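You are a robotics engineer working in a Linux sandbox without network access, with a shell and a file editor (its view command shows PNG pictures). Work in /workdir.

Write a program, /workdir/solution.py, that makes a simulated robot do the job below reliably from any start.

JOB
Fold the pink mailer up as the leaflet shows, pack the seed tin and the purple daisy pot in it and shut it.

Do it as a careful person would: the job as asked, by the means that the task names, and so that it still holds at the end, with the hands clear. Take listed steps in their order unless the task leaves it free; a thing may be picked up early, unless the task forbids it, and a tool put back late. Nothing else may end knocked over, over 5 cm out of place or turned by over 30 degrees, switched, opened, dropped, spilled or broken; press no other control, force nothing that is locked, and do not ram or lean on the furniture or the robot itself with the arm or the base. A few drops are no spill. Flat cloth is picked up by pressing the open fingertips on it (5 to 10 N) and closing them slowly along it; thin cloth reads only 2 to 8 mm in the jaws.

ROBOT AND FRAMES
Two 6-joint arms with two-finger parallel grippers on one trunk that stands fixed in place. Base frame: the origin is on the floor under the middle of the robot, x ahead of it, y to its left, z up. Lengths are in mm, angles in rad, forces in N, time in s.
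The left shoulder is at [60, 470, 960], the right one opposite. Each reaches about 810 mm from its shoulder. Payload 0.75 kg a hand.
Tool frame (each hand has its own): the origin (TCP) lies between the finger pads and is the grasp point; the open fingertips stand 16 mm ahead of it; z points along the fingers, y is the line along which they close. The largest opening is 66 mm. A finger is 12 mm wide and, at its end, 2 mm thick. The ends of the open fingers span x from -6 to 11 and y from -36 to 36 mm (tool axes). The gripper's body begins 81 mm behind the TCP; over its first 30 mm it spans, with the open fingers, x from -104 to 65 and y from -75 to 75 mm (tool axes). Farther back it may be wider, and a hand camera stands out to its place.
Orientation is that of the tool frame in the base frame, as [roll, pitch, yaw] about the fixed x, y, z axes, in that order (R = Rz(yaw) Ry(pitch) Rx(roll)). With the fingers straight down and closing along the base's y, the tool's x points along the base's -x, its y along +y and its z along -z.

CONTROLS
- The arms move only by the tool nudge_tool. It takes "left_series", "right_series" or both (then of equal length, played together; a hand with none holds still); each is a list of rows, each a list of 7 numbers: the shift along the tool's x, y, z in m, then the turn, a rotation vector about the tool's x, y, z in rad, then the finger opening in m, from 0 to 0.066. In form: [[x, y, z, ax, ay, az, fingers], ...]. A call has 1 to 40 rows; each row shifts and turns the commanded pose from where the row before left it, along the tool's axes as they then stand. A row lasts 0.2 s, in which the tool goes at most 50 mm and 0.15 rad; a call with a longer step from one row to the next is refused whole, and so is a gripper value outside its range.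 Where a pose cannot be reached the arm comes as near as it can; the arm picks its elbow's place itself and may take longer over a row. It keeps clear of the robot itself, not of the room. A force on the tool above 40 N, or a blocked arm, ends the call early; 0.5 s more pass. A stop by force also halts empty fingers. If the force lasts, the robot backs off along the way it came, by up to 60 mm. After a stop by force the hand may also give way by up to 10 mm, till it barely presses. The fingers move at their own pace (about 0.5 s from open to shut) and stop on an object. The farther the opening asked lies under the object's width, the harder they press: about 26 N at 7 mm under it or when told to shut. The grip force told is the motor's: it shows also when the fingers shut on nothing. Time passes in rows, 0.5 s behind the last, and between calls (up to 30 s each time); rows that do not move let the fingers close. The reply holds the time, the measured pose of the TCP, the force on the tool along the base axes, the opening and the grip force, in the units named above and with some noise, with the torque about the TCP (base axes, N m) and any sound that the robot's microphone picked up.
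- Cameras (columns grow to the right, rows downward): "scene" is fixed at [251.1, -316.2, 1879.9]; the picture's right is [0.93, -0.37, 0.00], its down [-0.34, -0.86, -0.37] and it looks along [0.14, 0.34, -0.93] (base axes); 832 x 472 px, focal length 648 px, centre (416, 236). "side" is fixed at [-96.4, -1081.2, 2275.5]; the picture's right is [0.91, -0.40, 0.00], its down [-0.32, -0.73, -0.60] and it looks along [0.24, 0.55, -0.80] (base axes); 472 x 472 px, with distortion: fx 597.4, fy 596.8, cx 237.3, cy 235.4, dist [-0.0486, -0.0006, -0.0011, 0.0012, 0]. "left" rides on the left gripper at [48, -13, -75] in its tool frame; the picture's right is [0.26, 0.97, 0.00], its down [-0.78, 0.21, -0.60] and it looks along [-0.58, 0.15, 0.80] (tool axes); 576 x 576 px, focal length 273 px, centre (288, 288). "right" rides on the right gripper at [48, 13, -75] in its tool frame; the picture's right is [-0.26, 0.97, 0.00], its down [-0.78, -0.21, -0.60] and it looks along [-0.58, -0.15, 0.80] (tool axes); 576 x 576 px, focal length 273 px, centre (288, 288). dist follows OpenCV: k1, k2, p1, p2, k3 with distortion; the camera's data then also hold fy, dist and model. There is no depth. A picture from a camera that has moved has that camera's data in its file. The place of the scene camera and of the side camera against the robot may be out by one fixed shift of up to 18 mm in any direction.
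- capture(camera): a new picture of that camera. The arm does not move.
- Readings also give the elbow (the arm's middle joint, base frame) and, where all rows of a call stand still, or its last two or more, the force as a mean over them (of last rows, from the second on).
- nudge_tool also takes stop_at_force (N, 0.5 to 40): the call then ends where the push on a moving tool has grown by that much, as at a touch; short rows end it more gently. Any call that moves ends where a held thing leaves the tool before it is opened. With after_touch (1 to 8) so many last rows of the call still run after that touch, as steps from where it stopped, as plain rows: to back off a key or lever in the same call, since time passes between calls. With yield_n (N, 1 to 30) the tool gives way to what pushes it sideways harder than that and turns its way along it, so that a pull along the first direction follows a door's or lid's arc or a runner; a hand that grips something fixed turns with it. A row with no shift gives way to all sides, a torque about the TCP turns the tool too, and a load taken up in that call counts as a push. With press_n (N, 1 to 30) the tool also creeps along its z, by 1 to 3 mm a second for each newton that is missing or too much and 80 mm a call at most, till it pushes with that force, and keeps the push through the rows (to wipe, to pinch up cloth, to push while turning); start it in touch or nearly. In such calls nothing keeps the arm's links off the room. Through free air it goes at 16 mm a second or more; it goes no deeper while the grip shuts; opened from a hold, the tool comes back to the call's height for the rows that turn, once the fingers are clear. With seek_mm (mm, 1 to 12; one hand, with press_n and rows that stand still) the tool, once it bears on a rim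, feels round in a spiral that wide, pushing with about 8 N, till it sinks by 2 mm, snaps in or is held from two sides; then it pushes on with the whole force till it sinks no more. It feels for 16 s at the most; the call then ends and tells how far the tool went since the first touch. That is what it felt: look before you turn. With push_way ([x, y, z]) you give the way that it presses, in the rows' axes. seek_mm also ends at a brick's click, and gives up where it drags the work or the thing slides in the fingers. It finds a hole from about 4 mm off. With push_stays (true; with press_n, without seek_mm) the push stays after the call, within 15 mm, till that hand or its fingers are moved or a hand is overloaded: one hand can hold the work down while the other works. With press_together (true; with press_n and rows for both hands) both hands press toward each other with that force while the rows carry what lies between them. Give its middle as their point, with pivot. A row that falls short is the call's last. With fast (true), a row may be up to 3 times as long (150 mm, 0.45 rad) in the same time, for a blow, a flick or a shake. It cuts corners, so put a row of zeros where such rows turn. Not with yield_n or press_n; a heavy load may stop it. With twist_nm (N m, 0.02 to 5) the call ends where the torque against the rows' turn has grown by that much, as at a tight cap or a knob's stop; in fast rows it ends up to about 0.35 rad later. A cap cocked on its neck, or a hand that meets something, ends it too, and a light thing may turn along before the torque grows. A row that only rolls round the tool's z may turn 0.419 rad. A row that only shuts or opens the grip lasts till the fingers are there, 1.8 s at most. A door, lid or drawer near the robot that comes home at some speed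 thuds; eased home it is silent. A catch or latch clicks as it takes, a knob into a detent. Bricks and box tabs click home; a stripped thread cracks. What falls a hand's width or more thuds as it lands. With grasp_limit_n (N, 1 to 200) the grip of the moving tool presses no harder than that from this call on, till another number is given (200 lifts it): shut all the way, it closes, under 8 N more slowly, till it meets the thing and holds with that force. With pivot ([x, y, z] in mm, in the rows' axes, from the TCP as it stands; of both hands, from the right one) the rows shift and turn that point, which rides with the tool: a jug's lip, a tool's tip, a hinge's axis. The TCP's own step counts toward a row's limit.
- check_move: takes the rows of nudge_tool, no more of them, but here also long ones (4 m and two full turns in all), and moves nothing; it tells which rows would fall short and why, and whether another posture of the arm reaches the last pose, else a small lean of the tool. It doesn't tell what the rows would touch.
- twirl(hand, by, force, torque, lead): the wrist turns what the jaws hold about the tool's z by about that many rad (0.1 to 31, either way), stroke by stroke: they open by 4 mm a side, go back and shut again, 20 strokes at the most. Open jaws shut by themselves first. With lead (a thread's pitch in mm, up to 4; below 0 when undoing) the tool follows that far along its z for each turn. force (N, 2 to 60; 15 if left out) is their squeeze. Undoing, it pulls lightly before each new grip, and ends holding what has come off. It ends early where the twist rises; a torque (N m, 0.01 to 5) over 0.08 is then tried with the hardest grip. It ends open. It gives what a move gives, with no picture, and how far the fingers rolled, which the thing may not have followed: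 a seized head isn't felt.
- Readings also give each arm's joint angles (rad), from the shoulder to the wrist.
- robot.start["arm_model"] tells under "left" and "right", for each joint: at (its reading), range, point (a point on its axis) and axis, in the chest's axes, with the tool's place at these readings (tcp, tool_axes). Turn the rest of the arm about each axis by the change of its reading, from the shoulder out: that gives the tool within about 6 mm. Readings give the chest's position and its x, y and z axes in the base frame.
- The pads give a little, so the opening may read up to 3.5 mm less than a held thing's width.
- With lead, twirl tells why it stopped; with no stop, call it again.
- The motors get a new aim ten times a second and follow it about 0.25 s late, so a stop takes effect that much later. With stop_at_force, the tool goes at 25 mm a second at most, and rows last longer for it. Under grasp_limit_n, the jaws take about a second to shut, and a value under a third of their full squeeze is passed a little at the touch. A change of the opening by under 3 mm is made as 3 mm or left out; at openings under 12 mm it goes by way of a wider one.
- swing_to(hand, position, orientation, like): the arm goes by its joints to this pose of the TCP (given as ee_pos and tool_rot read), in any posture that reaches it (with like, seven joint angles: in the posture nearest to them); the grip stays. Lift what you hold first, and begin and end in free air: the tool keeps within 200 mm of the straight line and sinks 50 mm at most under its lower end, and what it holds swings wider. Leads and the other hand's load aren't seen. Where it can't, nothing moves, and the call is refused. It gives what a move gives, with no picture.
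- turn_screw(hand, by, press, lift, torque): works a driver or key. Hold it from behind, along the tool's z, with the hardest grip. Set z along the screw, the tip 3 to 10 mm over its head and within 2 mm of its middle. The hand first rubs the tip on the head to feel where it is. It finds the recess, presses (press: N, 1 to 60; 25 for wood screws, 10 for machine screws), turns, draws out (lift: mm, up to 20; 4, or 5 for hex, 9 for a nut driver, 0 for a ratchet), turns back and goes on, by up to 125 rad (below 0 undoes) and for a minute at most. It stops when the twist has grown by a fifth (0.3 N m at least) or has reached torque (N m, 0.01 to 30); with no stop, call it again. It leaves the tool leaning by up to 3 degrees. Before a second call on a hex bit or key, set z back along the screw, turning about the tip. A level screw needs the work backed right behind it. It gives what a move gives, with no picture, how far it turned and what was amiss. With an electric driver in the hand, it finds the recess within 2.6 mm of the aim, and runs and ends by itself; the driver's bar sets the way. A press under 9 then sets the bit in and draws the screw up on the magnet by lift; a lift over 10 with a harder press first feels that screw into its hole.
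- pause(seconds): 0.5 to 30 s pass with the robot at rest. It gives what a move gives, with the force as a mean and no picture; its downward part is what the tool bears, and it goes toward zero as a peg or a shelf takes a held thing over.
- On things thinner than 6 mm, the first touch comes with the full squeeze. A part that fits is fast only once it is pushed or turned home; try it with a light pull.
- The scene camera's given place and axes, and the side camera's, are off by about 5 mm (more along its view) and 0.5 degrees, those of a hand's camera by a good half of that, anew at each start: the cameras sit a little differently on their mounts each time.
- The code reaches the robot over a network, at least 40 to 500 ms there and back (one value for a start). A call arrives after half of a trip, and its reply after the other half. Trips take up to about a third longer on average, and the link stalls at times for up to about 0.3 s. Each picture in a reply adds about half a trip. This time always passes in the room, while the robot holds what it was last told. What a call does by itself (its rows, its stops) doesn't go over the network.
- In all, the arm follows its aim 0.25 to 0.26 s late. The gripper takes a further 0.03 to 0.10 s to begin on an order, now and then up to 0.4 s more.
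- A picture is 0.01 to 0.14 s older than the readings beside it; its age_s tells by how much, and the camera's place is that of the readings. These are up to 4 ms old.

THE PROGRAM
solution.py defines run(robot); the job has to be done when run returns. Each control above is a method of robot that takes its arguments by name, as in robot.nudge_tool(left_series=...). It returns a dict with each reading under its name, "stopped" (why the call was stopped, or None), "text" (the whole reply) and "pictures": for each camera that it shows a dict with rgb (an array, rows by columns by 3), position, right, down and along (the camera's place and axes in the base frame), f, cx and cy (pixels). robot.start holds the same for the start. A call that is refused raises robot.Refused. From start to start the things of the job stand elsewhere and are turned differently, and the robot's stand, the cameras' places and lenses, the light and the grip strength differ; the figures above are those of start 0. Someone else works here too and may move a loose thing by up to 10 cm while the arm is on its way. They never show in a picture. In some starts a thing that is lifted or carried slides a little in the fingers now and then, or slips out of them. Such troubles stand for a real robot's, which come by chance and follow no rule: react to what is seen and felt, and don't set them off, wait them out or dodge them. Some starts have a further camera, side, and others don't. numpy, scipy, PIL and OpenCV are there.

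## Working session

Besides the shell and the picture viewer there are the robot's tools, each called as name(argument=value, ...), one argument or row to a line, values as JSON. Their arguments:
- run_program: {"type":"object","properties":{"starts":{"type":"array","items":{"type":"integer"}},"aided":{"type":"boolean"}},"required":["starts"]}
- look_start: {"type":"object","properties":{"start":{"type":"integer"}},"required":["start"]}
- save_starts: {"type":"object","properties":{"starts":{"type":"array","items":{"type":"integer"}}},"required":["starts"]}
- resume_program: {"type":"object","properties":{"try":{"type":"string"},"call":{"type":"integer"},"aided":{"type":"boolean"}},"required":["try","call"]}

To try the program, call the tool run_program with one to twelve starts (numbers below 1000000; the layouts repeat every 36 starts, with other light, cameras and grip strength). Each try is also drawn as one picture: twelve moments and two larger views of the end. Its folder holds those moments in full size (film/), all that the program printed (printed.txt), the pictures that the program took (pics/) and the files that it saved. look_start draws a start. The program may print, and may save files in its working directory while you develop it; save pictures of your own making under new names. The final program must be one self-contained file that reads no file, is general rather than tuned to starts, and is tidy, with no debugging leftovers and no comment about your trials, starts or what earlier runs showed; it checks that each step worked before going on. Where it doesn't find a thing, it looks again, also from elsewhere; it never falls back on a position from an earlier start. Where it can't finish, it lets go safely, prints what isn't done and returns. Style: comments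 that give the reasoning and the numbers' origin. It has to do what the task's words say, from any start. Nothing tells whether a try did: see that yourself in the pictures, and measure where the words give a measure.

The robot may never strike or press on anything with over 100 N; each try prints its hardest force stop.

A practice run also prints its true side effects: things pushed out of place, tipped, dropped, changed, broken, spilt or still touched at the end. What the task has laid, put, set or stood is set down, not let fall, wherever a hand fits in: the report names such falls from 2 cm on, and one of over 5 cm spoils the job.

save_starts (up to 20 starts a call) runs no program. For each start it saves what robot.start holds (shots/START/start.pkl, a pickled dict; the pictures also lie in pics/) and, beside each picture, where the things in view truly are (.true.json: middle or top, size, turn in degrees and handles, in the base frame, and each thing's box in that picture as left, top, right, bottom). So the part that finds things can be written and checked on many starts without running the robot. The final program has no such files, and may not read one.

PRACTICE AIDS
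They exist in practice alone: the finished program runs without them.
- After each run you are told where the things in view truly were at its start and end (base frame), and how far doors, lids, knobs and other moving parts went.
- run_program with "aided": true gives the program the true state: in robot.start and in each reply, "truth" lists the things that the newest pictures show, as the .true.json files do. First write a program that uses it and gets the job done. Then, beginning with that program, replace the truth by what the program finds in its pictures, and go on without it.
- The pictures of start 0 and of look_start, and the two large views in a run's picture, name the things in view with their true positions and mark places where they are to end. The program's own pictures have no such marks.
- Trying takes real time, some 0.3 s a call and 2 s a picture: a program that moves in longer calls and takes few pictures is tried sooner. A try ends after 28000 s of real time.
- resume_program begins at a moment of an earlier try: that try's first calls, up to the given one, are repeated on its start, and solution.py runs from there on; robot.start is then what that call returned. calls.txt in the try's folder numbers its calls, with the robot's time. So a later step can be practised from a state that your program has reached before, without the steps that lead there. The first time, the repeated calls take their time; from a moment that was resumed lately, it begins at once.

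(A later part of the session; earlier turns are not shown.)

```bash
cd /workdir; cat src/5_job.py
```

```text
# ---------------------------------------------------------------- the job

PAD = vec(2.5, 0, 0)            # between the finger pads
# Where the middle of the mailer's floor is brought. Flat, its lid must stay short of the
# leaflet; later, the hands need room between its front wall and the robot's platform.
FLAT_PLACE, WORK_PLACE = vec(315, 30), vec(391, 20)
TIN, POT = 'seed tin', 'purple daisy pot'
# Diameter and height; then the fingertips' height on it, the hand's dip and heading and the
# place in the box. These keep the hand off the walls and the raised lid, and the wings' way free.
THINGS = {TIN: (50, 18, 7, 79, 0, (-5, -19)), POT: (42, 36, 21, 66, 20, (19, 26))}
SIDE_U = 6.0                    # where along a side wall the fingers work
TIGHT = -9                      # the least gap there can be: the balls that stand for hand and card are that much too large


class Unfinished(Exception):
    """A part of the job failed however often it was tried."""


class NoGrasp(Trouble):
    """No grasp of a thing keeps the hand clear of the rest."""


def viewing(hand, point, azimuth, dip, roll, distance):
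    """The hand placed so that its camera sees this point beside the fingers."""
    sight = pointing(azimuth, dip, roll)
    axes = sight @ turn((0, np.radians(20), 0))
    camera = CAMERA_ON_HAND * (1, SIDE[hand], 1)
    return Goal(point - distance * sight[:, 2] + axes @ (TIP - camera), axes, TIP, OPEN)


def wing_grip(hand, back, lid, wing, skew, at, width=None, down=0.0):
    """The jaws across a lid wing, the fingers pointing at its crease and `skew` degrees toward the back wall."""
    Q, t = panel_poses({'back': back, 'lid': lid, hand + ' wing': wing})[hand + ' wing']
    return Goal(Q @ sided(hand, *at, 0) + t, Q @ sided_axes(hand, -90 - skew, 0, -90), PAD, width, -down * UP)


def wall_jaws(hand, dip, lean=0.2):
    """Tool axes for jaws across the side wall, with the big camera housing away from the
    lid, and which finger is then the inner one."""
    fingers, up = sided(hand, lean, -cos(dip), -sin(dip)), sided(hand, 0, -sin(dip), cos(dip))
    axes = axes_of(fingers, up)
    return (axes, 1) if axes[0, 0] > 0 else (axes_of(fingers, -up), -1)


def on_ridge(hand, along, force, width=14):
    """How the upper fingertip bears on a finished side wall. The lower one meets the
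    wall's outside first, which keeps the upper one out of the way of the lid's wing."""
    axes, pad = wall_jaws(hand, 30, 0.1)
    return sided(hand, along, 76.5, 67), axes, force, pad_tip(pad, width), width, sided(hand, 0, 26, 9)


class Job:
    def __init__(self, robot):
        self.arms = Arms(robot)
        self.eyes = Eyes(robot, self.arms)
        self.angles = self.eyes.angles
        self.arms.obstacles = self.obstacles
        self.move, self.travel, self.settle = self.arms.move, self.arms.travel, self.arms.settle
        self.holding = dict.fromkeys(SIDE)      # what each hand holds, how it opens and its way off
        self.things = {}                        # where the things stand that are not packed yet
        self.load = None                        # the thing in the right hand, and the way that it has come
        self.place, self.leeway = None, 1       # where the mailer should lie for the present step
        self.done = set()

    # ------------------------------------------------------------ looking and holding

    def obstacles(self, but=None):
        """The raised card and the things, as balls in the base frame."""
        shape = Shape(self.eyes.state())
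        card = np.vstack([COARSE[name] @ Q.T + t for name, Q, t in zip(NAMES, shape.turns, shape.shifts)])
        return np.vstack([np.c_[card, np.full(len(card), 6.0)][card[:, 2] > TABLE + 8], [(0, 0, 0, 0)],
                          *[(*place, TABLE + THINGS[name][1] / 2, 25) for name, place in self.things.items() if name != but]])

    def on_table(self, place):
        """A place on the table in the mailer's frame."""
        return self.arms.from_base(vec(*place, TABLE), np.eye(3))[0]

    def back_off(self, hand, distance, width=None):
        """Opens the jaws and draws the hand back along its fingers."""
        if width is not None:
            self.move({hand: Goal(width=width, push=(0, 0, 0))}, rest=2)
        p, R = self.arms.aim(hand)
        self.move({hand: Goal(p - distance * R[:, 2], tip=np.zeros(3), push=(0, 0, 0))})

    def release(self, hand):
        if self.holding[hand]:
            (_, width, way_off), self.holding[hand] = self.holding[hand], None
            opening = [Goal(width=width), Goal(), Goal()] if width else []
            self.move({hand: [Goal(push=(0, 0, 0)), *opening, *[Goal(self.arms.aimed_tip(hand) + step) for step in way_off]]})

    def stand_by(self, hand, point, azimuth, dip, distance):
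        """The hand waits beside the mailer, with all of it in its camera's view."""
        goal = viewing(hand, point, -azimuth * SIDE[hand] - self.eyes.state()[2], dip, 0, distance)
        if np.linalg.norm(self.arms.aimed_tip(hand) - goal.point) > 20:
            self.travel(hand, goal)
        self.arms.resync(hand)

    def look(self, *unsure, high=False, moved=4, free=False):
        """The hands that hold nothing stand by (with `free`, both), and the mailer is measured. `unsure`
        names the creases that may have changed much, `moved` how far (mm) it may have shifted."""
        hands = [hand for hand in SIDE if free or not self.holding[hand]]
        for hand in hands:
            self.release(hand)
        point, dip = (vec(20, 0, 120), 20) if high else (vec(0, 0, 30), 35)
        # If the pictures make no sense, the hands look from elsewhere; at last without the scene camera, which can't move.
        for outlook, fixed in (((90, dip, 360), ['scene']), ((65, 45, 470), ['scene']), ((90, dip, 390), [])):
            for hand in hands:
                self.stand_by(hand, point, *outlook)
            if self.eyes.look(fixed + hands, unsure, moved):
                break
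        else:
            raise Trouble('the mailer is not in sight, or not in any shape that it should have')
        for name, place in self.things.items():
            seen = self.eyes.find_thing(name, self.eyes.views)
            if seen is not None and 12 < np.linalg.norm(seen - place) < 120:
                self.things[name] = seen

    def look_for(self, name):
        """While no camera shows the thing, the right hand looks down from one place after another.
        Returns its place, and its heading if it is the pot and lies on its side."""
        last = self.things.get(name, (470, -170))
        for spot in (None, last, (560, -240), (380, -220), (540, -40), self.arms.origin[:2], (330, -80), (480, 160)):
            for dip, roll, distance in ((66, 0, 300), (58, 0, 380), (66, -90, 380)) if spot is not None else ():
                goal = viewing(RIGHT, self.on_table(spot), 50 - self.eyes.state()[2], dip, roll, distance)
                try:
                    if self.arms.gap(goal.point, goal.axes) > 25:
                        self.travel(RIGHT, goal)
                        break
                except Trouble:
                    continue
            place = self.eyes.find_thing(name)
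            if place is not None:
                return place, None
            fallen = name == POT and self.eyes.find_fallen_pot()
            if fallen:
                return fallen
        raise Trouble(f'the {name} is not in sight')

    def locate(self, name):
        """Finds a thing. A pot that has slipped and fallen over is stood up, unless it lies in the box."""
        for _ in range(5):
            self.things[name], heading = self.look_for(name)
            if heading is None or self.packed(name):
                return
            self.stand_pot_up(self.things[name], heading)
        raise Trouble(f'the {name} will not stand')

    def holds(self, hand, what):
        return bool(self.holding[hand]) and self.holding[hand][0] == what

    def let_go(self, *unsure, high=False):
        if any(self.holding.values()):
            self.look(*unsure, high=high, moved=8, free=True)

    def bear_down(self, hand, what, point, axes, force, tip=TIP, width=OPEN, above=(0, 0, 30)):
        self.travel(hand, Goal(point + above, axes, tip, width), [Goal(point)])
        self.move({hand: Goal(point + 6 * UP)}, free=True)
        self.settle(hand, within=1.5)
        self.holding[hand] = (what, None, [6 * UP, vec(*above)])
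        self.move({hand: [Goal(point), Goal(push=-force * UP)]}, step=3)

    def press(self, hand, what, point, *how, high=False):
        """Holds the mailer down with the fingertips, and looks where that has left it."""
        if self.holds(hand, what):
            return
        self.let_go(high=high)
        self.bear_down(hand, what, point, *how)
        self.look(high=high)
        if np.linalg.norm((self.arms.tip(hand) - point)[:2]) > 15:
            raise Trouble('the mailer is not where the hand took hold')

    def hold_side(self, hand):
        """On the flat side wall, clear of the ears' swing. It takes more force, as it acts through a crease."""
        self.press(hand, 'side', sided(hand, -10, 142, 5), sided_axes(hand, -90, 38), 26, HEEL)

    def hold_floor(self, hand):
        """Between the standing walls, the hand leaning away from the lid."""
        self.press(hand, 'floor', sided(hand, -8, 22, 5), pointing(180, 98), 20, TIP, 46, (-12, 0, 85))

    def hold_ridge(self, hand):
        self.press(hand, 'ridge', *on_ridge(hand, -5, 16), high=True)
        if self.arms.tip(hand)[2] < 60:
            raise Trouble('the finger has missed the side wall')

    def hold_front(self, hand, place=None):
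        """Pinches the front wall, sets it upright, draws the mailer to a place if one is given, and bears down.
        The hand leans out to make room for the other one, but stands steeply between the lid's wings once these are bent."""
        if self.holds(hand, 'front') and place is None:
            return
        self.let_go('front')
        across, dip = (17, 82) if self.angles['tuck'] > 30 else (40, 65)
        now, upright = (on_panel('front', {'front': a}, -99, across * SIDE[hand]) for a in (self.angles['front'], 89))
        axes = sided_axes(hand, -90, dip, 180)
        way_off = [-42 * axes[:, 2], -42 * axes[:, 2] - vec(45 if dip > 70 else 4, 0, 0)]
        self.travel(hand, Goal(now + way_off[1], axes, PAD, 50 if self.angles['front'] < 85 else 30), [Goal(upright)])
        self.holding[hand] = ('front', 30 if dip > 70 else 36, way_off)
        self.move({hand: [Goal(now + way_off[0]), Goal(now)]}, free=True)
        self.move({hand: Goal(upright, width=8)}, step=3)
        self.pinch(hand, 'front wall')
        self.angles['front'] = 90
        if place is not None:
            self.arms.reframe(vec(*place, TABLE), np.eye(3))
            self.move({hand: Goal(upright, axes)}, step=5)
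        self.move({hand: Goal(push=-16 * UP)})
        self.look('front', moved=10, high=self.angles['tuck'] > 30)

    def pinch(self, hand, what):
        """One layer of card reads about 2 mm in the shut jaws."""
        self.move({hand: Goal(width=0)}, rest=3)
        if not 0.9 < self.arms.arm[hand].opening < 3.5:
            raise Trouble(f'the {what} is not in the jaws')

    def grip(self, hand, what, goal, then, distance=55):
        """Slides the open jaws over a panel along the fingers, and shuts them."""
        self.travel(hand, Goal(goal.point - distance * goal.axes[:, 2], goal.axes, goal.tip, goal.width), [goal, *then])
        self.move({hand: goal}, free=True)
        self.pinch(hand, what)

    def recover(self):
        """A thing still in the jaws is put back. Both hands let go and draw back, the holding
        one last, and everything is measured anew."""
        if self.load:
            (name, trail), self.load = self.load, None
            with suppress(Trouble):
                self.check_held(name)
                self.move({RIGHT: [*trail[:0:-1], Goal(trail[0].point + 7 * UP, trail[0].axes)]})
                self.set_down(name, trail[0].point, 65 * UP)
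        for hand in sorted(SIDE, key=lambda hand: bool(self.holding[hand])):
            at_mailer = any((abs(self.arms.tip(hand)) < room).all() for room in ((240, 230, 60), (240, 140, 240)))
            try:
                if self.holding[hand]:
                    self.release(hand)
                elif at_mailer or self.arms.clearance(hand) < 15:
                    width = min(OPEN, self.arms.arm[hand].opening + 14)
                    self.move({hand: Goal(width=width, push=(0, 0, 0))}, rest=2, grasp_limit_n=200)
                    self.back_off(hand, 65)
            except Trouble:
                self.move({hand: Goal(self.arms.aimed_tip(hand) + 40 * UP, push=(0, 0, 0))})
        if 'survey' in self.done:
            self.look(*CREASES, moved=100)

    def until(self, what, done, step, *arguments, tries=6):
        """Repeats a step till its result is seen or felt."""
        lost = False
        for attempt in range(tries):
            try:
                if lost:
                    self.recover()
                    lost = False
                if not done():
                    self.clear_the_way()
                    self.put_in_place(1.6 if attempt else 1)
                    step(*arguments)
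                if done():
                    return
            except Trouble as trouble:
                print(f'trying again to {what}: {trouble}')
                lost = True
        raise Unfinished(what)

    # ------------------------------------------------------------ getting ready

    def survey(self):
        """Finds the blank, calibrates both arms and the scene camera on it, and maps the table."""
        eyes, arms = self.eyes, self.arms
        eyes.sightings, eyes.touches, eyes.scene = [], [], None
        for azimuth in (90, 60, 115):
            for hand, s in SIDE.items():
                self.travel(hand, viewing(hand, self.on_table((400, 30 * s)), -azimuth * s - eyes.state()[2], 50, 0, 500))
                arms.resync(hand)
            if eyes.find_blank():
                break
        else:
            raise Trouble('the mailer is not in sight')
        for hand, s in SIDE.items():
            away = Goal(arms.aimed_tip(hand), arms.aim(hand)[1], TIP)
            for azimuth, dip, roll in ((90, 48, 0), (50, 62, -90), (15, 70, 180), (75, 45, 180), (100, 55, -90), (70, 62, 0)):
                # Where the blank lies far from this arm, the hand looks at it from nearer its shoulder.
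                for nearer in (0, 80, 160):
                    point = vec(50, 0, 0) + nearer * arms.axes.T @ unit((shoulder(hand) - arms.origin) * (1, 1, 0))
                    goal = viewing(hand, point, -azimuth * s - eyes.state()[2], dip, roll * s, 330)
                    try:
                        if arms.gap(goal.point, goal.axes) > 25:
                            self.travel(hand, goal)
                            eyes.sight(hand)
                            break
< truncated lines 289-719 >
...f the way of the hand that packs."""
        self.swing_lid((90, -8, -3), (90, -22, -3), (90, -34, -3), (89, -20, -3), (89, -8, -3))
        self.done.add('lean')

    def fold_side(self, hand):
        """Stands the outer wall up and rolls the inner wall over the ears, down into its slots."""
        holder, s = OTHER[hand], SIDE[hand]
        if not self.side_stands(holder):
            self.stand_back()
        self.eyes.locked.update(name for name in CREASES if name.endswith('ear'))
        self.hold_front(holder)
        chain = [f'{hand} {part}' for part in ('outer', 'top', 'inner')]

        def under(a):
            """The shut fingers under the flap's end, which they raise to this angle."""
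            axes, pad = wall_jaws(hand, 38)
            slant, depth = max(a, 60), np.interp(a, [60, 88], [34, 50])
            return Goal(sided(hand, SIDE_U, 83.4 + 135.5 * cos(a) - depth * cos(slant) + 3 * sin(slant),
                              1.4 + 135.5 * sin(a) - depth * sin(slant) - 3 * cos(slant)),
                        axes @ yawed(-s * np.radians(np.interp(a, [24, 88], [102, 80]))), pad_tip(pad, 0), 0)

        def on_inner(outer, top, inner, along, dip, off=2.0, clear=0, roll=0):
            """One finger on the inner wall; the other, once the jaws open, stands `clear` of the upright outer wall."""
            axes, pad = wall_jaws(hand, dip)
            point = on_panel(chain[2], dict(zip(chain, (outer, top, inner))), SIDE_U, (155.1 + along) * s, -off)
            width = 0 if roll else (85.3 + clear - s * point[1]) / sin(dip)
            return Goal(point, axes @ yawed(-s * np.radians(roll)), pad_tip(pad, width), width)

        def on_outer(a, off=2.0):
            """A wall that has sprung open again: one finger behind its ridge, the other over the inner wall."""
            (axes, pad), width = wall_jaws(hand, np.interp(a, [60, 89], [68, 72])), np.interp(a, [70, 89], [OPEN, 52])
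            point = on_panel(chain[0], {chain[0]: a}, SIDE_U, 148.2 * s, -off) + 14 * axes[:, 2]
            return Goal(point, axes, pad_tip(-pad, width), width)

        over = [on_inner(*x) for x in ((91, 15, 8, 13, 44, 4.5, 0, 70), (91, 35, 8, 13, 56, 4.5, 0, 45),
                                       (91, 55, 8, 13, 68, 3.5, 0, 20), (91, 70, 8, 14, 74, 3, 10),
                                       (91, 82, 10, 16, 76, 2.4, 12), (91, 80, 30, 22, 82, 2.4, 11))]
        down = [on_inner(*x) for x in ((91, 80, 50, 33, 88, 2, 6), (90, 82, 58, 46, 90, 2, 1), (90, 84, 64, 58, 90))]
        # The finger rises as it pushes the inner wall home, which eases the tabs over the floor.
        home = [on_inner(90, *x, 90, 1.4) for x in ((82, 78, 57), (76, 91, 54), (68, 105, 51), (64, 117, 48))]
        outer, top, inner = (self.angles[name] for name in chain)
        if top + inner > 60:
            first, way = on_outer(outer, 7), [on_outer(a) for a in np.linspace(outer, 89, 5)]
            self.travel(hand, Goal(first.point - 50 * first.axes[:, 2], first.axes, first.tip, first.width), way + down + home)
            self.move({hand: [first, *way]}, step=8)
        else:
            way = [under(a) for a in (24, 30, 36, 44, 52, 60, 68, 76, 82, 88)]
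            self.travel(hand, Goal(sided(hand, SIDE_U, 240, 35), way[0].axes, way[0].tip, 0), way + over + down + home)
            self.move({hand: Goal(sided(hand, SIDE_U, 232, 14))}, free=True)
            self.settle(hand)
            # The holding hand tips the mailer about its far edge, which lifts the flap off the table.
            grip, axes = self.arms.aimed_tip(holder), self.arms.aim(holder)[1]
            edge, tipped = sided(holder, 0, 83.4, 0), turn((s * np.radians(10), 0, 0))
            self.move({holder: Goal(edge + tipped @ (grip - edge), tipped @ axes, push=(0, 0, 0))}, step=6)
            self.move({hand: [Goal(sided(hand, SIDE_U, 203, 14)), way[0]]}, step=8)
            self.move({holder: [Goal(grip, axes), Goal(push=-14 * UP)], hand: way[1:3]}, step=6)
            self.angles.update(zip(chain, (27, 10, 9)))
            self.eyes.look(['scene'], chain, 6)
            self.move({hand: way[3:]})
            self.move({hand: over}, step=6)
        self.move({hand: down}, step=6)
        self.arms.clicks = 0
        self.move({hand: home}, step=3)
        for grip in (10, 13, 13):
            if self.arms.clicks < 2:
                # Squeezed home, then lightly pinched, the inner wall is drawn down into its slots by the sliding fingers.
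                if grip > 10:
                    self.move({hand: Goal(width=14)}, rest=2)
                    self.move({hand: Goal((*self.arms.tip(hand)[:2], 25))}, step=8)
                self.move({hand: Goal(width=0, tip=TIP)}, rest=3, grasp_limit_n=200)
                self.move({hand: [Goal(push=-2 * grip * UP), Goal(self.arms.aimed_tip(hand) - 6 * UP)]},
                          step=2, rest=2, grasp_limit_n=grip)
                self.move({hand: Goal(self.arms.tip(hand) - 2 * UP, push=(0, 0, 0))})
        self.move({hand: Goal(width=24, tip=TIP)}, rest=3, grasp_limit_n=200)
        self.back_off(hand, 85)
        if self.arms.clicks >= 2:
            self.done.add(chain[2])
        self.angles.update(zip(chain, SIDE_WALL_SHAPES[-1]))
        self.angles.update({f'{hand} front ear': 90, f'{hand} back ear': 90})
        self.look(*chain, 'back')

    def latch_side(self, hand):
        """A wall that stands but has not clicked rests on its tabs; a push on its ridge sends them home."""
        self.arms.clicks = 0
        for along in (0, 25, -25):
            if not self.arms.clicks:
                self.bear_down(hand, 'ridge', *on_ridge(hand, along, 26))
                self.release(hand)
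        self.done.add(hand + ' inner')
        self.look()

    def side_stands(self, hand):
        """Once its tabs are home a wall is upright; the cameras may then still read it as leaning by some degrees."""
        return self.angles[hand + ' outer'] > (72 if hand + ' inner' in self.done else 82)

    # ------------------------------------------------------------ packing and shutting

    def fetch_out(self, name):
        """Parks a thing that has got too near the box to be packed from there. Where the hand
        does not fit in at all, the box is first drawn aside by more than half the hand's width."""
        try:
            self.park(name, TIGHT)
        except NoGrasp:
            self.hold_front(LEFT, WORK_PLACE + (0, 130))
            self.park(name, TIGHT)
        # A small table may have no better spot. So the box will lie as far off as the arm still
        # reaches into it, and the next grasp may be a tight one.
        self.place = WORK_PLACE + (0, 20)
        self.done.add('fetch ' + name)

    def pack(self, name):
        """The thing is carried round the lid's wing and in over the side wall."""
        _, _, low, dip, heading, place = THINGS[name]
        end, axes = vec(*place, CARD + low), pointing(heading, dip, 180)

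        def way_for(point, _):
            return [Goal(point + 46 * UP), Goal((point[0], min(point[1], -235), 46 + low)), Goal((-30, -225, 46 + low), axes),
                    Goal((-30, -190, 80 + low)), Goal((-30, end[1], 80 + low)), Goal(end + (-8, 0, 76)), Goal(end)]

        self.let_go()
        try:
            self.locate(name)
            if self.packed(name):
                del self.things[name]
                return
            way = self.pick(name, [(dip, 180, 10, -50)], way_for, TIGHT if 'fetch ' + name in self.done else 3)
        except NoGrasp:
            return self.fetch_out(name)
        self.carry(name, way[:2])
        if not self.eyes.look(['scene', LEFT], (), 15):
            raise Trouble('the box is not where it was')
        self.carry(name, way[2:-1])
        self.set_down(name, end, vec(-12, 0, 95))
        del self.things[name]
        self.look()

    def bend_tuck(self):
        self.hold_ridge(RIGHT)

        def at(tuck, lid=-6, width=None):
            Q, t = panel_poses({'back': 90, 'lid': lid, 'tuck': tuck})['tuck']
            return Goal(Q @ vec(262, 57, 0) + t, Q @ pointing(-112, 0, -90), PAD, width)

        now = self.angles['tuck']
        way = [at(a) for a in (*np.arange(now, 130, 15), 138, 120, 105, 90, 75)]
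        self.grip(LEFT, 'tuck flap', at(now, self.angles['lid'] + self.angles['back'] - 90, 50), way, 45)
        self.move({LEFT: way})
        self.back_off(LEFT, 55, 36)
        self.angles.update({'tuck': 68, 'lid': -7})
        self.look('tuck', 'lid', high=True)

    def bend_wing(self, hand):
        """The lid gives way to a push, so the wing is first rolled round in loose jaws."""
        self.hold_ridge(OTHER[hand])
        wing = hand + ' wing'

        def at(a, width=None, back=0):
            Q, t = panel_poses({**self.angles, wing: a})[wing]
            fingers = Q @ sided(hand, -sin(14), -cos(14), 0)
            axes = min((axes_of(fingers, k * Q[:, 2]) for k in (1, -1)), key=lambda R: R[2, 0])
            return Goal(Q @ sided(hand, 172, 92, 0) + t - back * fingers, axes, TIP, width)

        now = self.angles[wing]
        way = [at(a) for a in (*np.linspace(now, 106, 9), 93, 80, 66, 53)]
        self.travel(hand, at(now, 40, 60), way)
        self.move({hand: at(now, 40)}, free=True)
        self.move({hand: Goal(width=6)}, rest=2)
        self.move({hand: way})
        self.back_off(hand, 55, 30)
        self.angles[wing] = 45
        self.look(wing, 'lid', high=True)

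    def fold_wing(self, hand):
        """This pushes sideways high up, and would tip the box over a finger on its ridge."""
        self.hold_front(OTHER[hand])
        self.squeeze(hand, hand + ' wing', 155, 33)
        self.look(hand + ' wing', 'lid', high=True)

    def shut_lid(self, hand=RIGHT):
        """The open jaws straddle the corner of lid and tuck. They hold the tuck bent in so far
        that it passes inside the front wall, which takes 108 degrees, and carry the lid down."""
        self.hold_ridge(OTHER[hand])
        s = SIDE[hand]

        def straddle(lid, tuck, along, dip, gap=0, force=0):
            ahead, across = vec(cos(dip), 0, -sin(dip)), vec(sin(dip), 0, cos(dip))
            axes, pad = axes_of(cos(28) * ahead - vec(0, s * sin(28), 0), across), -1
            if axes[1, 0] * s < 0:
                axes, pad = axes @ yawed(np.pi), 1
            angles = {'back': 90, 'lid': lid, 'tuck': tuck}
            point = on_panel('tuck', angles, 223.7 + along, 24 * s, -3)
            top = np.array([on_panel('lid', angles, u, 0, -2.5) for u in range(225, 170, -2)]) - point
            width = min(OPEN, (top[top @ ahead <= max(0, top[0] @ ahead)] @ across).max() + gap)
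            return Goal(point, axes, pad_tip(pad, width), width, -force * vec(cos(lid), 0, sin(lid)))

        now, tuck = self.angles['lid'] + self.angles['back'] - 90, self.angles['tuck']
        way = [straddle(*x) for x in ((now, tuck, 30, 80, 14), (now + 2, 100, 30, 80, 14), (now + 4, 126, 30, 80, 10))]
        way += [straddle(lid, np.interp(lid, [57, 72], [132, 118]), np.interp(lid, [10, 57, 72], [28, 22, 16]),
                         np.interp(lid, [10, 72], [80, 64]), 0, 1.5)
                for lid in (10, 22, 34, 46, 57, 65, 72) if lid > now + 4]
        last = way[-1]
        upper_finger = pad_tip(-np.sign(last.tip[1]), 52)
        press = [Goal(on_panel('lid', {'back': 90, 'lid': lid}, 203, 24 * s, -3), last.axes, upper_finger, 52, -force * UP)
                 for lid, force in ((72, 1), (80, 2), (86, 3), (90, 4), (90, 10))]
        self.travel(hand, Goal(way[0].point + 30 * UP, way[0].axes, way[0].tip, way[0].width), way + press)
        self.settle(hand)
        self.move({hand: way}, step=8)
        self.move({hand: press[0]}, step=5)
        self.release(OTHER[hand])
        self.move({hand: press[1:]}, step=5, rest=2)
        self.move({hand: [Goal(push=(0, 0, 0)), Goal(press[-1].point + 60 * UP)]})
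        self.angles.update({'lid': 90, 'tuck': 89})
        self.look('lid', 'tuck', free=True)

    # ------------------------------------------------------------ all of it

    def plan(self):
        """Each part of the job in the leaflet's order: its name, the test that it is done, and the step that does it."""
        angles, done = self.angles, self.done
        yield 'find the mailer', lambda: 'survey' in done, self.survey
        for name in THINGS:
            yield f'find the {name}', lambda: name in self.things, self.locate, name
        for name in sorted(THINGS, key=lambda name: -self.things[name][0]):
            yield f'move the {name} aside', lambda: self.parked(name), self.park, name, TIGHT
        self.place, self.leeway = FLAT_PLACE, 1.5
        yield 'prise up a lid wing', lambda: angles['left wing'] > 24, self.prise_wing
        yield 'raise the back wall', lambda: angles['back'] > 26, self.raise_back
        self.place, self.leeway = WORK_PLACE, 1
        yield 'bend the front wall', lambda: angles['front'] > 16, self.bend_front
        yield 'fold the back wall', lambda: angles['back'] > 74, self.overfold_back
        yield 'fold the front wall', lambda: angles['front'] > 64, self.overfold_front
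        self.leeway = 1.25
        for hand in SIDE:
            for wall in ('back', 'front'):
                ear = f'{hand} {wall} ear'
                yield f'fold the {ear}', lambda: ear in done and angles[ear] > 80, self.fold_ear, hand, wall
        self.leeway = 1.6
        for hand in SIDE:
            yield f'fold the {hand} side wall', lambda: self.side_stands(hand), self.fold_side, hand
            yield f'latch the {hand} side wall', lambda: hand + ' inner' in done, self.latch_side, hand
            chain = [f'{hand} {part}' for part in ('outer', 'top', 'inner')]
            self.eyes.locked.update(chain)
            angles.update(zip(chain, SIDE_WALL_SHAPES[-1]))
            yield 'lean the lid back', lambda: 'lean' in done, self.lean_lid
        self.eyes.locked.update(('front', 'back'))
        angles.update(front=90, back=90)
        for name in THINGS:
            yield f'pack the {name}', lambda: name not in self.things, self.pack, name
        self.place = WORK_PLACE
        yield 'bend the tuck flap', lambda: angles['tuck'] > 55, self.bend_tuck
        for hand in SIDE:
            yield f'bend the {hand} lid wing', lambda: angles[hand + ' wing'] > 35, self.bend_wing, hand
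        for hand in SIDE:
            yield f'fold the {hand} lid wing', lambda: angles[hand + ' wing'] > 84, self.fold_wing, hand
        yield 'shut the lid', lambda: angles['lid'] + angles['back'] > 176, self.shut_lid


def run(robot):
    job = Job(robot)
    try:
        for part in job.plan():
            job.until(*part)
    except Unfinished as what:
        print(f'Not done: could not {what}, nor do what comes after it.')
        try:
            job.recover()
        except Trouble as trouble:
            print(f'The hands may not be clear: {trouble}')
    else:
        print('The mailer is folded, packed and shut.')
```

```bash
cd /workdir; sed -n 286,520p src/5_job.py
```

```text
                            self.travel(hand, goal)
                            eyes.sight(hand)
                            break
                    except Trouble:
                        continue
            self.travel(hand, away)
        eyes.finish_survey()
        # A camera cannot tell how far ahead of it the fingertips are, so each hand also touches the blank.
        for hand in SIDE:
            spot, axes = self.flat_spot(hand)
            self.bear_down(hand, 'touch', spot + 4 * UP, axes, 0, HEEL, 0)
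            for depth in range(1, 14, 2):
                self.move({hand: Goal(spot - depth * UP, push=-6 * UP)}, step=3, rest=2)
                if arms.exerted(hand)[2] < -15 or arms.miss(hand)[2] > 4.5:      # stretched far, an arm is too soft for 15 N
                    break
            else:
                raise Trouble('the hand does not meet the blank')
            eyes.touches.append((hand, arms.arm[hand].q))
            self.release(hand)
        eyes.calibrate()
        before = eyes.state()
        self.look()
        if np.linalg.norm((eyes.state() - before)[:3]) < 15:
            self.done.add('survey')

    def in_the_way(self, places, margin=0):
        """Whether things at these places would meet the hands or the blank on its way."""
        u, v = np.moveaxis(places - WORK_PLACE, -1, 0)
        blocked = u < np.interp(v, [-310, -235, -120, -50], [125, 166, 166, 213]) - margin
        for state in np.linspace(self.eyes.state()[:3], (*FLAT_PLACE, 0), 8) if self.angles['back'] < 15 else ():
            rim = RIM[::3] @ yawed(np.radians(state[2])).T + vec(*state[:2], 0)
            blocked |= cdist(places.reshape(-1, 2), rim[:, :2]).min(1).reshape(blocked.shape) < 42 - margin
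        return blocked

    def spare_reach(self, name, places):
        """How much farther out the right hand could take this thing at the dip it is packed at."""
        return 588 + 216 * cos(THINGS[name][3]) - np.linalg.norm(places - shoulder(RIGHT)[:2], axis=-1)

    def parked(self, name):
        return not self.in_the_way(self.things[name], 7) and self.spare_reach(name, self.things[name]) > 0

    def hover(self, name, holds, way_for, least_gap):
        """Brings the right hand over a thing, clear of everything. Each hold is a dip, a roll, the best
        heading and the least. Returns the way, of which `way_for` gives what follows the grasp."""
        _, height, low = THINGS[name][:3]
        point, things, options = self.on_table(self.things[name]) + low * UP, self.obstacles(name), []
        for rank, (dip, roll, best, least) in enumerate(holds):
            for heading in range(least, 150, 10):
                axes, usual = (pointing(h - self.eyes.state()[2], dip, roll) for h in (heading, best))
                way = [Goal(point + (height + 35) * UP, axes, TIP, OPEN), Goal(point, axes), *way_for(point, usual)]
                gap = self.arms.gap_along(way[:4], things)
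                options += [(5 * rank + abs(heading - best) / 10 - min(gap, 15), way)] * int(gap > least_gap)
        for _, way in sorted(options, key=lambda option: option[0]):
            try:
                self.travel(RIGHT, way[0], way[1:])
                return way
            except Trouble:
                continue
        raise NoGrasp(f'the hand cannot get at the {name}')

    def pick(self, name, holds, way_for, least_gap=3):
        """Takes a thing up, after a last look at it from close by. Returns the way on."""
        _, height, low = THINGS[name][:3]
        for _ in range(4):
            way = self.hover(name, holds, way_for, least_gap)
            self.settle(RIGHT)
            self.locate(name)
            point = self.on_table(self.things[name]) + low * UP
            if np.linalg.norm(point - way[1].point) < 10 and np.linalg.norm(self.arms.tip(RIGHT) - way[0].point) < 10:
                self.move({RIGHT: Goal(point + (height - low + 8) * UP)}, free=True)
                self.settle(RIGHT)
                self.grasp(name, point)
                return way[2:]
        raise Trouble(f'the {name} does not stay where it was seen')

    def grasp(self, name, point):
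        self.move({RIGHT: Goal(point)}, step=8)
        self.move({RIGHT: Goal(width=20)}, rest=5, grasp_limit_n=12)
        self.check_held(name)
        self.load = (name, [])

    def carry(self, name, way):
        for goal in way:
            self.load[1].append(Goal(self.arms.aimed_tip(RIGHT), self.arms.aim(RIGHT)[1]))
            self.move({RIGHT: goal}, free=True)
            self.check_held(name)

    def check_held(self, name):
        if not -7 < self.arms.arm[RIGHT].opening - THINGS[name][0] < 3:
            raise Trouble(f'the {name} is not in the jaws')

    def set_down(self, name, point, way_off):
        """Lowers the held thing till it stands, and lets go."""
        self.settle(RIGHT)
        self.move({RIGHT: Goal(point + 7 * UP)}, step=12)
        self.move({RIGHT: Goal(point - 4 * UP)}, step=3)
        self.check_held(name)
        self.load = None
        self.move({RIGHT: Goal(width=self.arms.arm[RIGHT].opening + 8)}, rest=3, grasp_limit_n=200)
        self.move({RIGHT: Goal(point + way_off)}, step=12)

    def park(self, name, least_gap=3):
        """Moves a thing to a free spot beyond the right side wall."""
        self.let_go()
        self.locate(name)
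        place, others = self.things[name], [place for other, place in self.things.items() if other != name]
        # The pot is taken at a flatter dip, so it can stand farther out than the tin.
        wish = (555, -260) if name == TIN else (645, -280)
        room = self.eyes.room(self.things.values())
        beside = np.roll(room, -15, axis=1)         # the hand is wide, and the leaflet stands to the left
        off_wing = WORK_PLACE[1] - MAP[..., 1]      # under 165 mm, the hand that packs will hardly get past the lid's wing
        cost = (np.linalg.norm(MAP - wish, axis=2) + 5 * np.maximum(0, 45 - room) + 4 * np.maximum(0, 35 - beside)
                + 4 * np.maximum(0, 165 - off_wing)
                + sum(np.maximum(0, 90 - np.linalg.norm(MAP - other, axis=2)) ** 2 / 3 for other in others)
                + 1000 * self.in_the_way(MAP) + 3000 * ((self.spare_reach(name, MAP) < 15) | (room < 28)))
        spot = MAP[np.unravel_index(cost.argmin(), cost.shape)]
        end = self.on_table(spot) + THINGS[name][2] * UP

        def way_for(point, axes):
            by_others = [np.linalg.norm(point - self.on_table(other)) + np.linalg.norm(spot - other) for other in others]
            lift = (48 if min(by_others, default=np.inf) < np.linalg.norm(end - point) + 110 else 18) * UP
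            return [Goal(point + lift), Goal(end + lift, axes), Goal(end)]

        # The camera housing is turned away from the platform or from the leaflet, whichever is nearer.
        # At the flat dips it stands over the fingers, and the hand gets in beside the raised lid;
        # their headings keep the wrist from passing its straight posture.
        dip = THINGS[name][3] - 14 * (self.spare_reach(name, place) < 0)
        holds = [(dip, 0 if place[0] < 380 else 180, 10, -50), (56, 0, 70, 60), (46, 0, 70, 50)]
        if name == POT:
            holds.append((38, 0, 70, 10))
        way = self.pick(name, holds, way_for, least_gap)
        self.carry(name, way[:-1])
        self.set_down(name, end, 65 * UP)
        self.things[name] = spot
        self.locate(name)

    def ways_to_stand(self, place, heading):
        """Ways to stand up the pot that lies here, the best first. Fingers that point toward its foot, halfway
        between its axis and the plumb line, do it by a half turn of the wrist. Where the arm or the room
        does not allow these, steep fingers first turn the pot on the table to a heading that does."""
        collar, things = self.on_table(place) + 21 * UP, self.obstacles(POT)

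        def feasible(axes, spin, rise):
            point = collar + 8 * axes[:, 2]
            turning = [Goal(point + 20 * UP, turn(np.radians(t * spin)) @ axes) for t in np.linspace(0, 1, 5)]
            way = [Goal(point - 55 * axes[:, 2], axes, TIP, OPEN), Goal(point), *turning, Goal(point + rise * UP)]
            with suppress(Trouble):
                self.arms.posture_for(RIGHT, way)
                if self.arms.gap_along(way, things) > 3:
                    yield way

        def tipping(foot):
            for roll, angle in product((0, 180), (180, -180, 165, -165)):
                axes = pointing(foot, 51.5, roll)
                yield from feasible(axes, angle * axes[:, 2], 8)

        foot = heading - self.eyes.state()[2]
        yield from tipping(foot)
        good = [h for h in range(-90, 150, 15) if all(any(tipping(h + doubt)) for doubt in (-8, 8))]
        for share, wish in product((1, 0.6, 0.3), sorted(good, key=lambda h: cos(h - foot), reverse=True)):
            for lean, dip, roll in product((0, -15, 15), (90, 70, 110), (0, 180)):
                axes = turn(np.radians(lean) * vec(cos(foot), sin(foot), 0)) @ pointing(foot, dip, roll)
                yield from feasible(axes, share * ((wish - foot + 180) % 360 - 180) * UP, 0)

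    def stand_pot_up(self, place, heading):
        for way in self.ways_to_stand(place, heading):
            with suppress(Trouble):
                self.travel(RIGHT, way[0], way[1:])
                break
        else:
            raise NoGrasp(f'the hand cannot get at the fallen {POT}')
        self.settle(RIGHT)
        self.grasp(POT, way[1].point)
        self.carry(POT, way[2:-1])
        self.set_down(POT, way[-1].point, -80 * way[0].axes[:, 2])

    def packed(self, name):
        return self.side_stands(LEFT) and self.eyes.in_box(self.things[name])

    def clear_the_way(self):
        """Someone may have put a thing into the way. One that the lid hangs over has to wait."""
        for name in self.things if self.place is not None else ():
            if not self.parked(name):
                with suppress(NoGrasp):
                    self.park(name)

    def put_in_place(self, strictness):
        """The hands only reach all round the mailer within about 8 mm, 14 mm and 3.5 degrees of its place."""
        allowed = self.leeway / strictness * vec(8, 14, 3.5)
        for _ in range(3 if self.place is not None else 0):
            off = abs(self.eyes.state()[:3] - (*self.place, 0))
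            if (off < allowed).all():
                return
            # Fingertips on the ridges steer the box less well than a pinch of its front wall, but reach it farther off.
            flat = [self.angles[hand + ' outer'] < 10 for hand in SIDE]
            firm = all(lies or self.side_stands(hand) for lies, hand in zip(flat, SIDE))
            if all(flat) or firm and (off > (35, 40, 12)).any():
                self.slide()
            else:
                self.hold_front(RIGHT, self.place)

    def flat_spot(self, hand):
        """Where and how the fingertips press on the flat card: on side wall, ear or wing, whichever first keeps
        the hand off the platform. At a dip under 55 degrees the pads would not touch, and the fingers' shells have no grip."""
        choice = [(30, 125), (85, 105), (178, 100)] if self.angles['back'] < 15 else [(-10, 138)]
        spots = [sided(hand, u, v, 5) for u, v in choice]
        return (next((spot for spot in spots if (self.arms.origin + self.arms.axes @ spot)[0] > 320), spots[-1]),
                self.arms.axes.T @ sided_axes(hand, -82, 55))

    def slide(self):
        """Drags the mailer to its place and squares it, by the fingertips of both hands pressed on it far apart."""
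        self.let_go()
        arms, state, ways = self.arms, self.eyes.state()[:3], {}
        for hand in SIDE:
            spot, *how = on_ridge(hand, -5, 14, 30) if self.side_stands(hand) else (*self.flat_spot(hand), 14, HEEL, 0)
            self.bear_down(hand, 'slide', spot, *how)
            path = [self.on_table((x, y)) + arms.axes.T @ yawed(np.radians(heading)) @ spot
                    for x, y, heading in np.linspace(state, (*self.place, 0), 6)]
            # The table holds back with about half of the press, and the soft joints would trail by that.
            drags = [6 * step / max(np.linalg.norm(step), 2) - 14 * UP for step in np.diff(path, axis=0)]
            ways[hand] = [Goal(push=drags[0]), *[Goal(point, push=drag) for point, drag in zip(path[1:], drags)]]
        self.move(ways, step=8)
        for _ in range(3):
            if max(np.linalg.norm(arms.miss(hand)[:2]) for hand in SIDE) > 3:
                self.move({hand: Goal(push=arms.exerted(hand) * (1, 1, 0) - 14 * UP) for hand in SIDE})
        self.move({hand: Goal((*arms.tip(hand)[:2], arms.aimed_tip(hand)[2]), push=-14 * UP) for hand in SIDE})
        for hand in SIDE:
            self.release(hand)
        arms.reframe(vec(*self.place, TABLE), np.eye(3))
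        self.look(moved=25)

    # ------------------------------------------------------------ front and back wall

    def prise(self, hand, crease, out, length, angle):
        """Lifts a flap off the table. A fingertip slides along the table into its cut edge and
```

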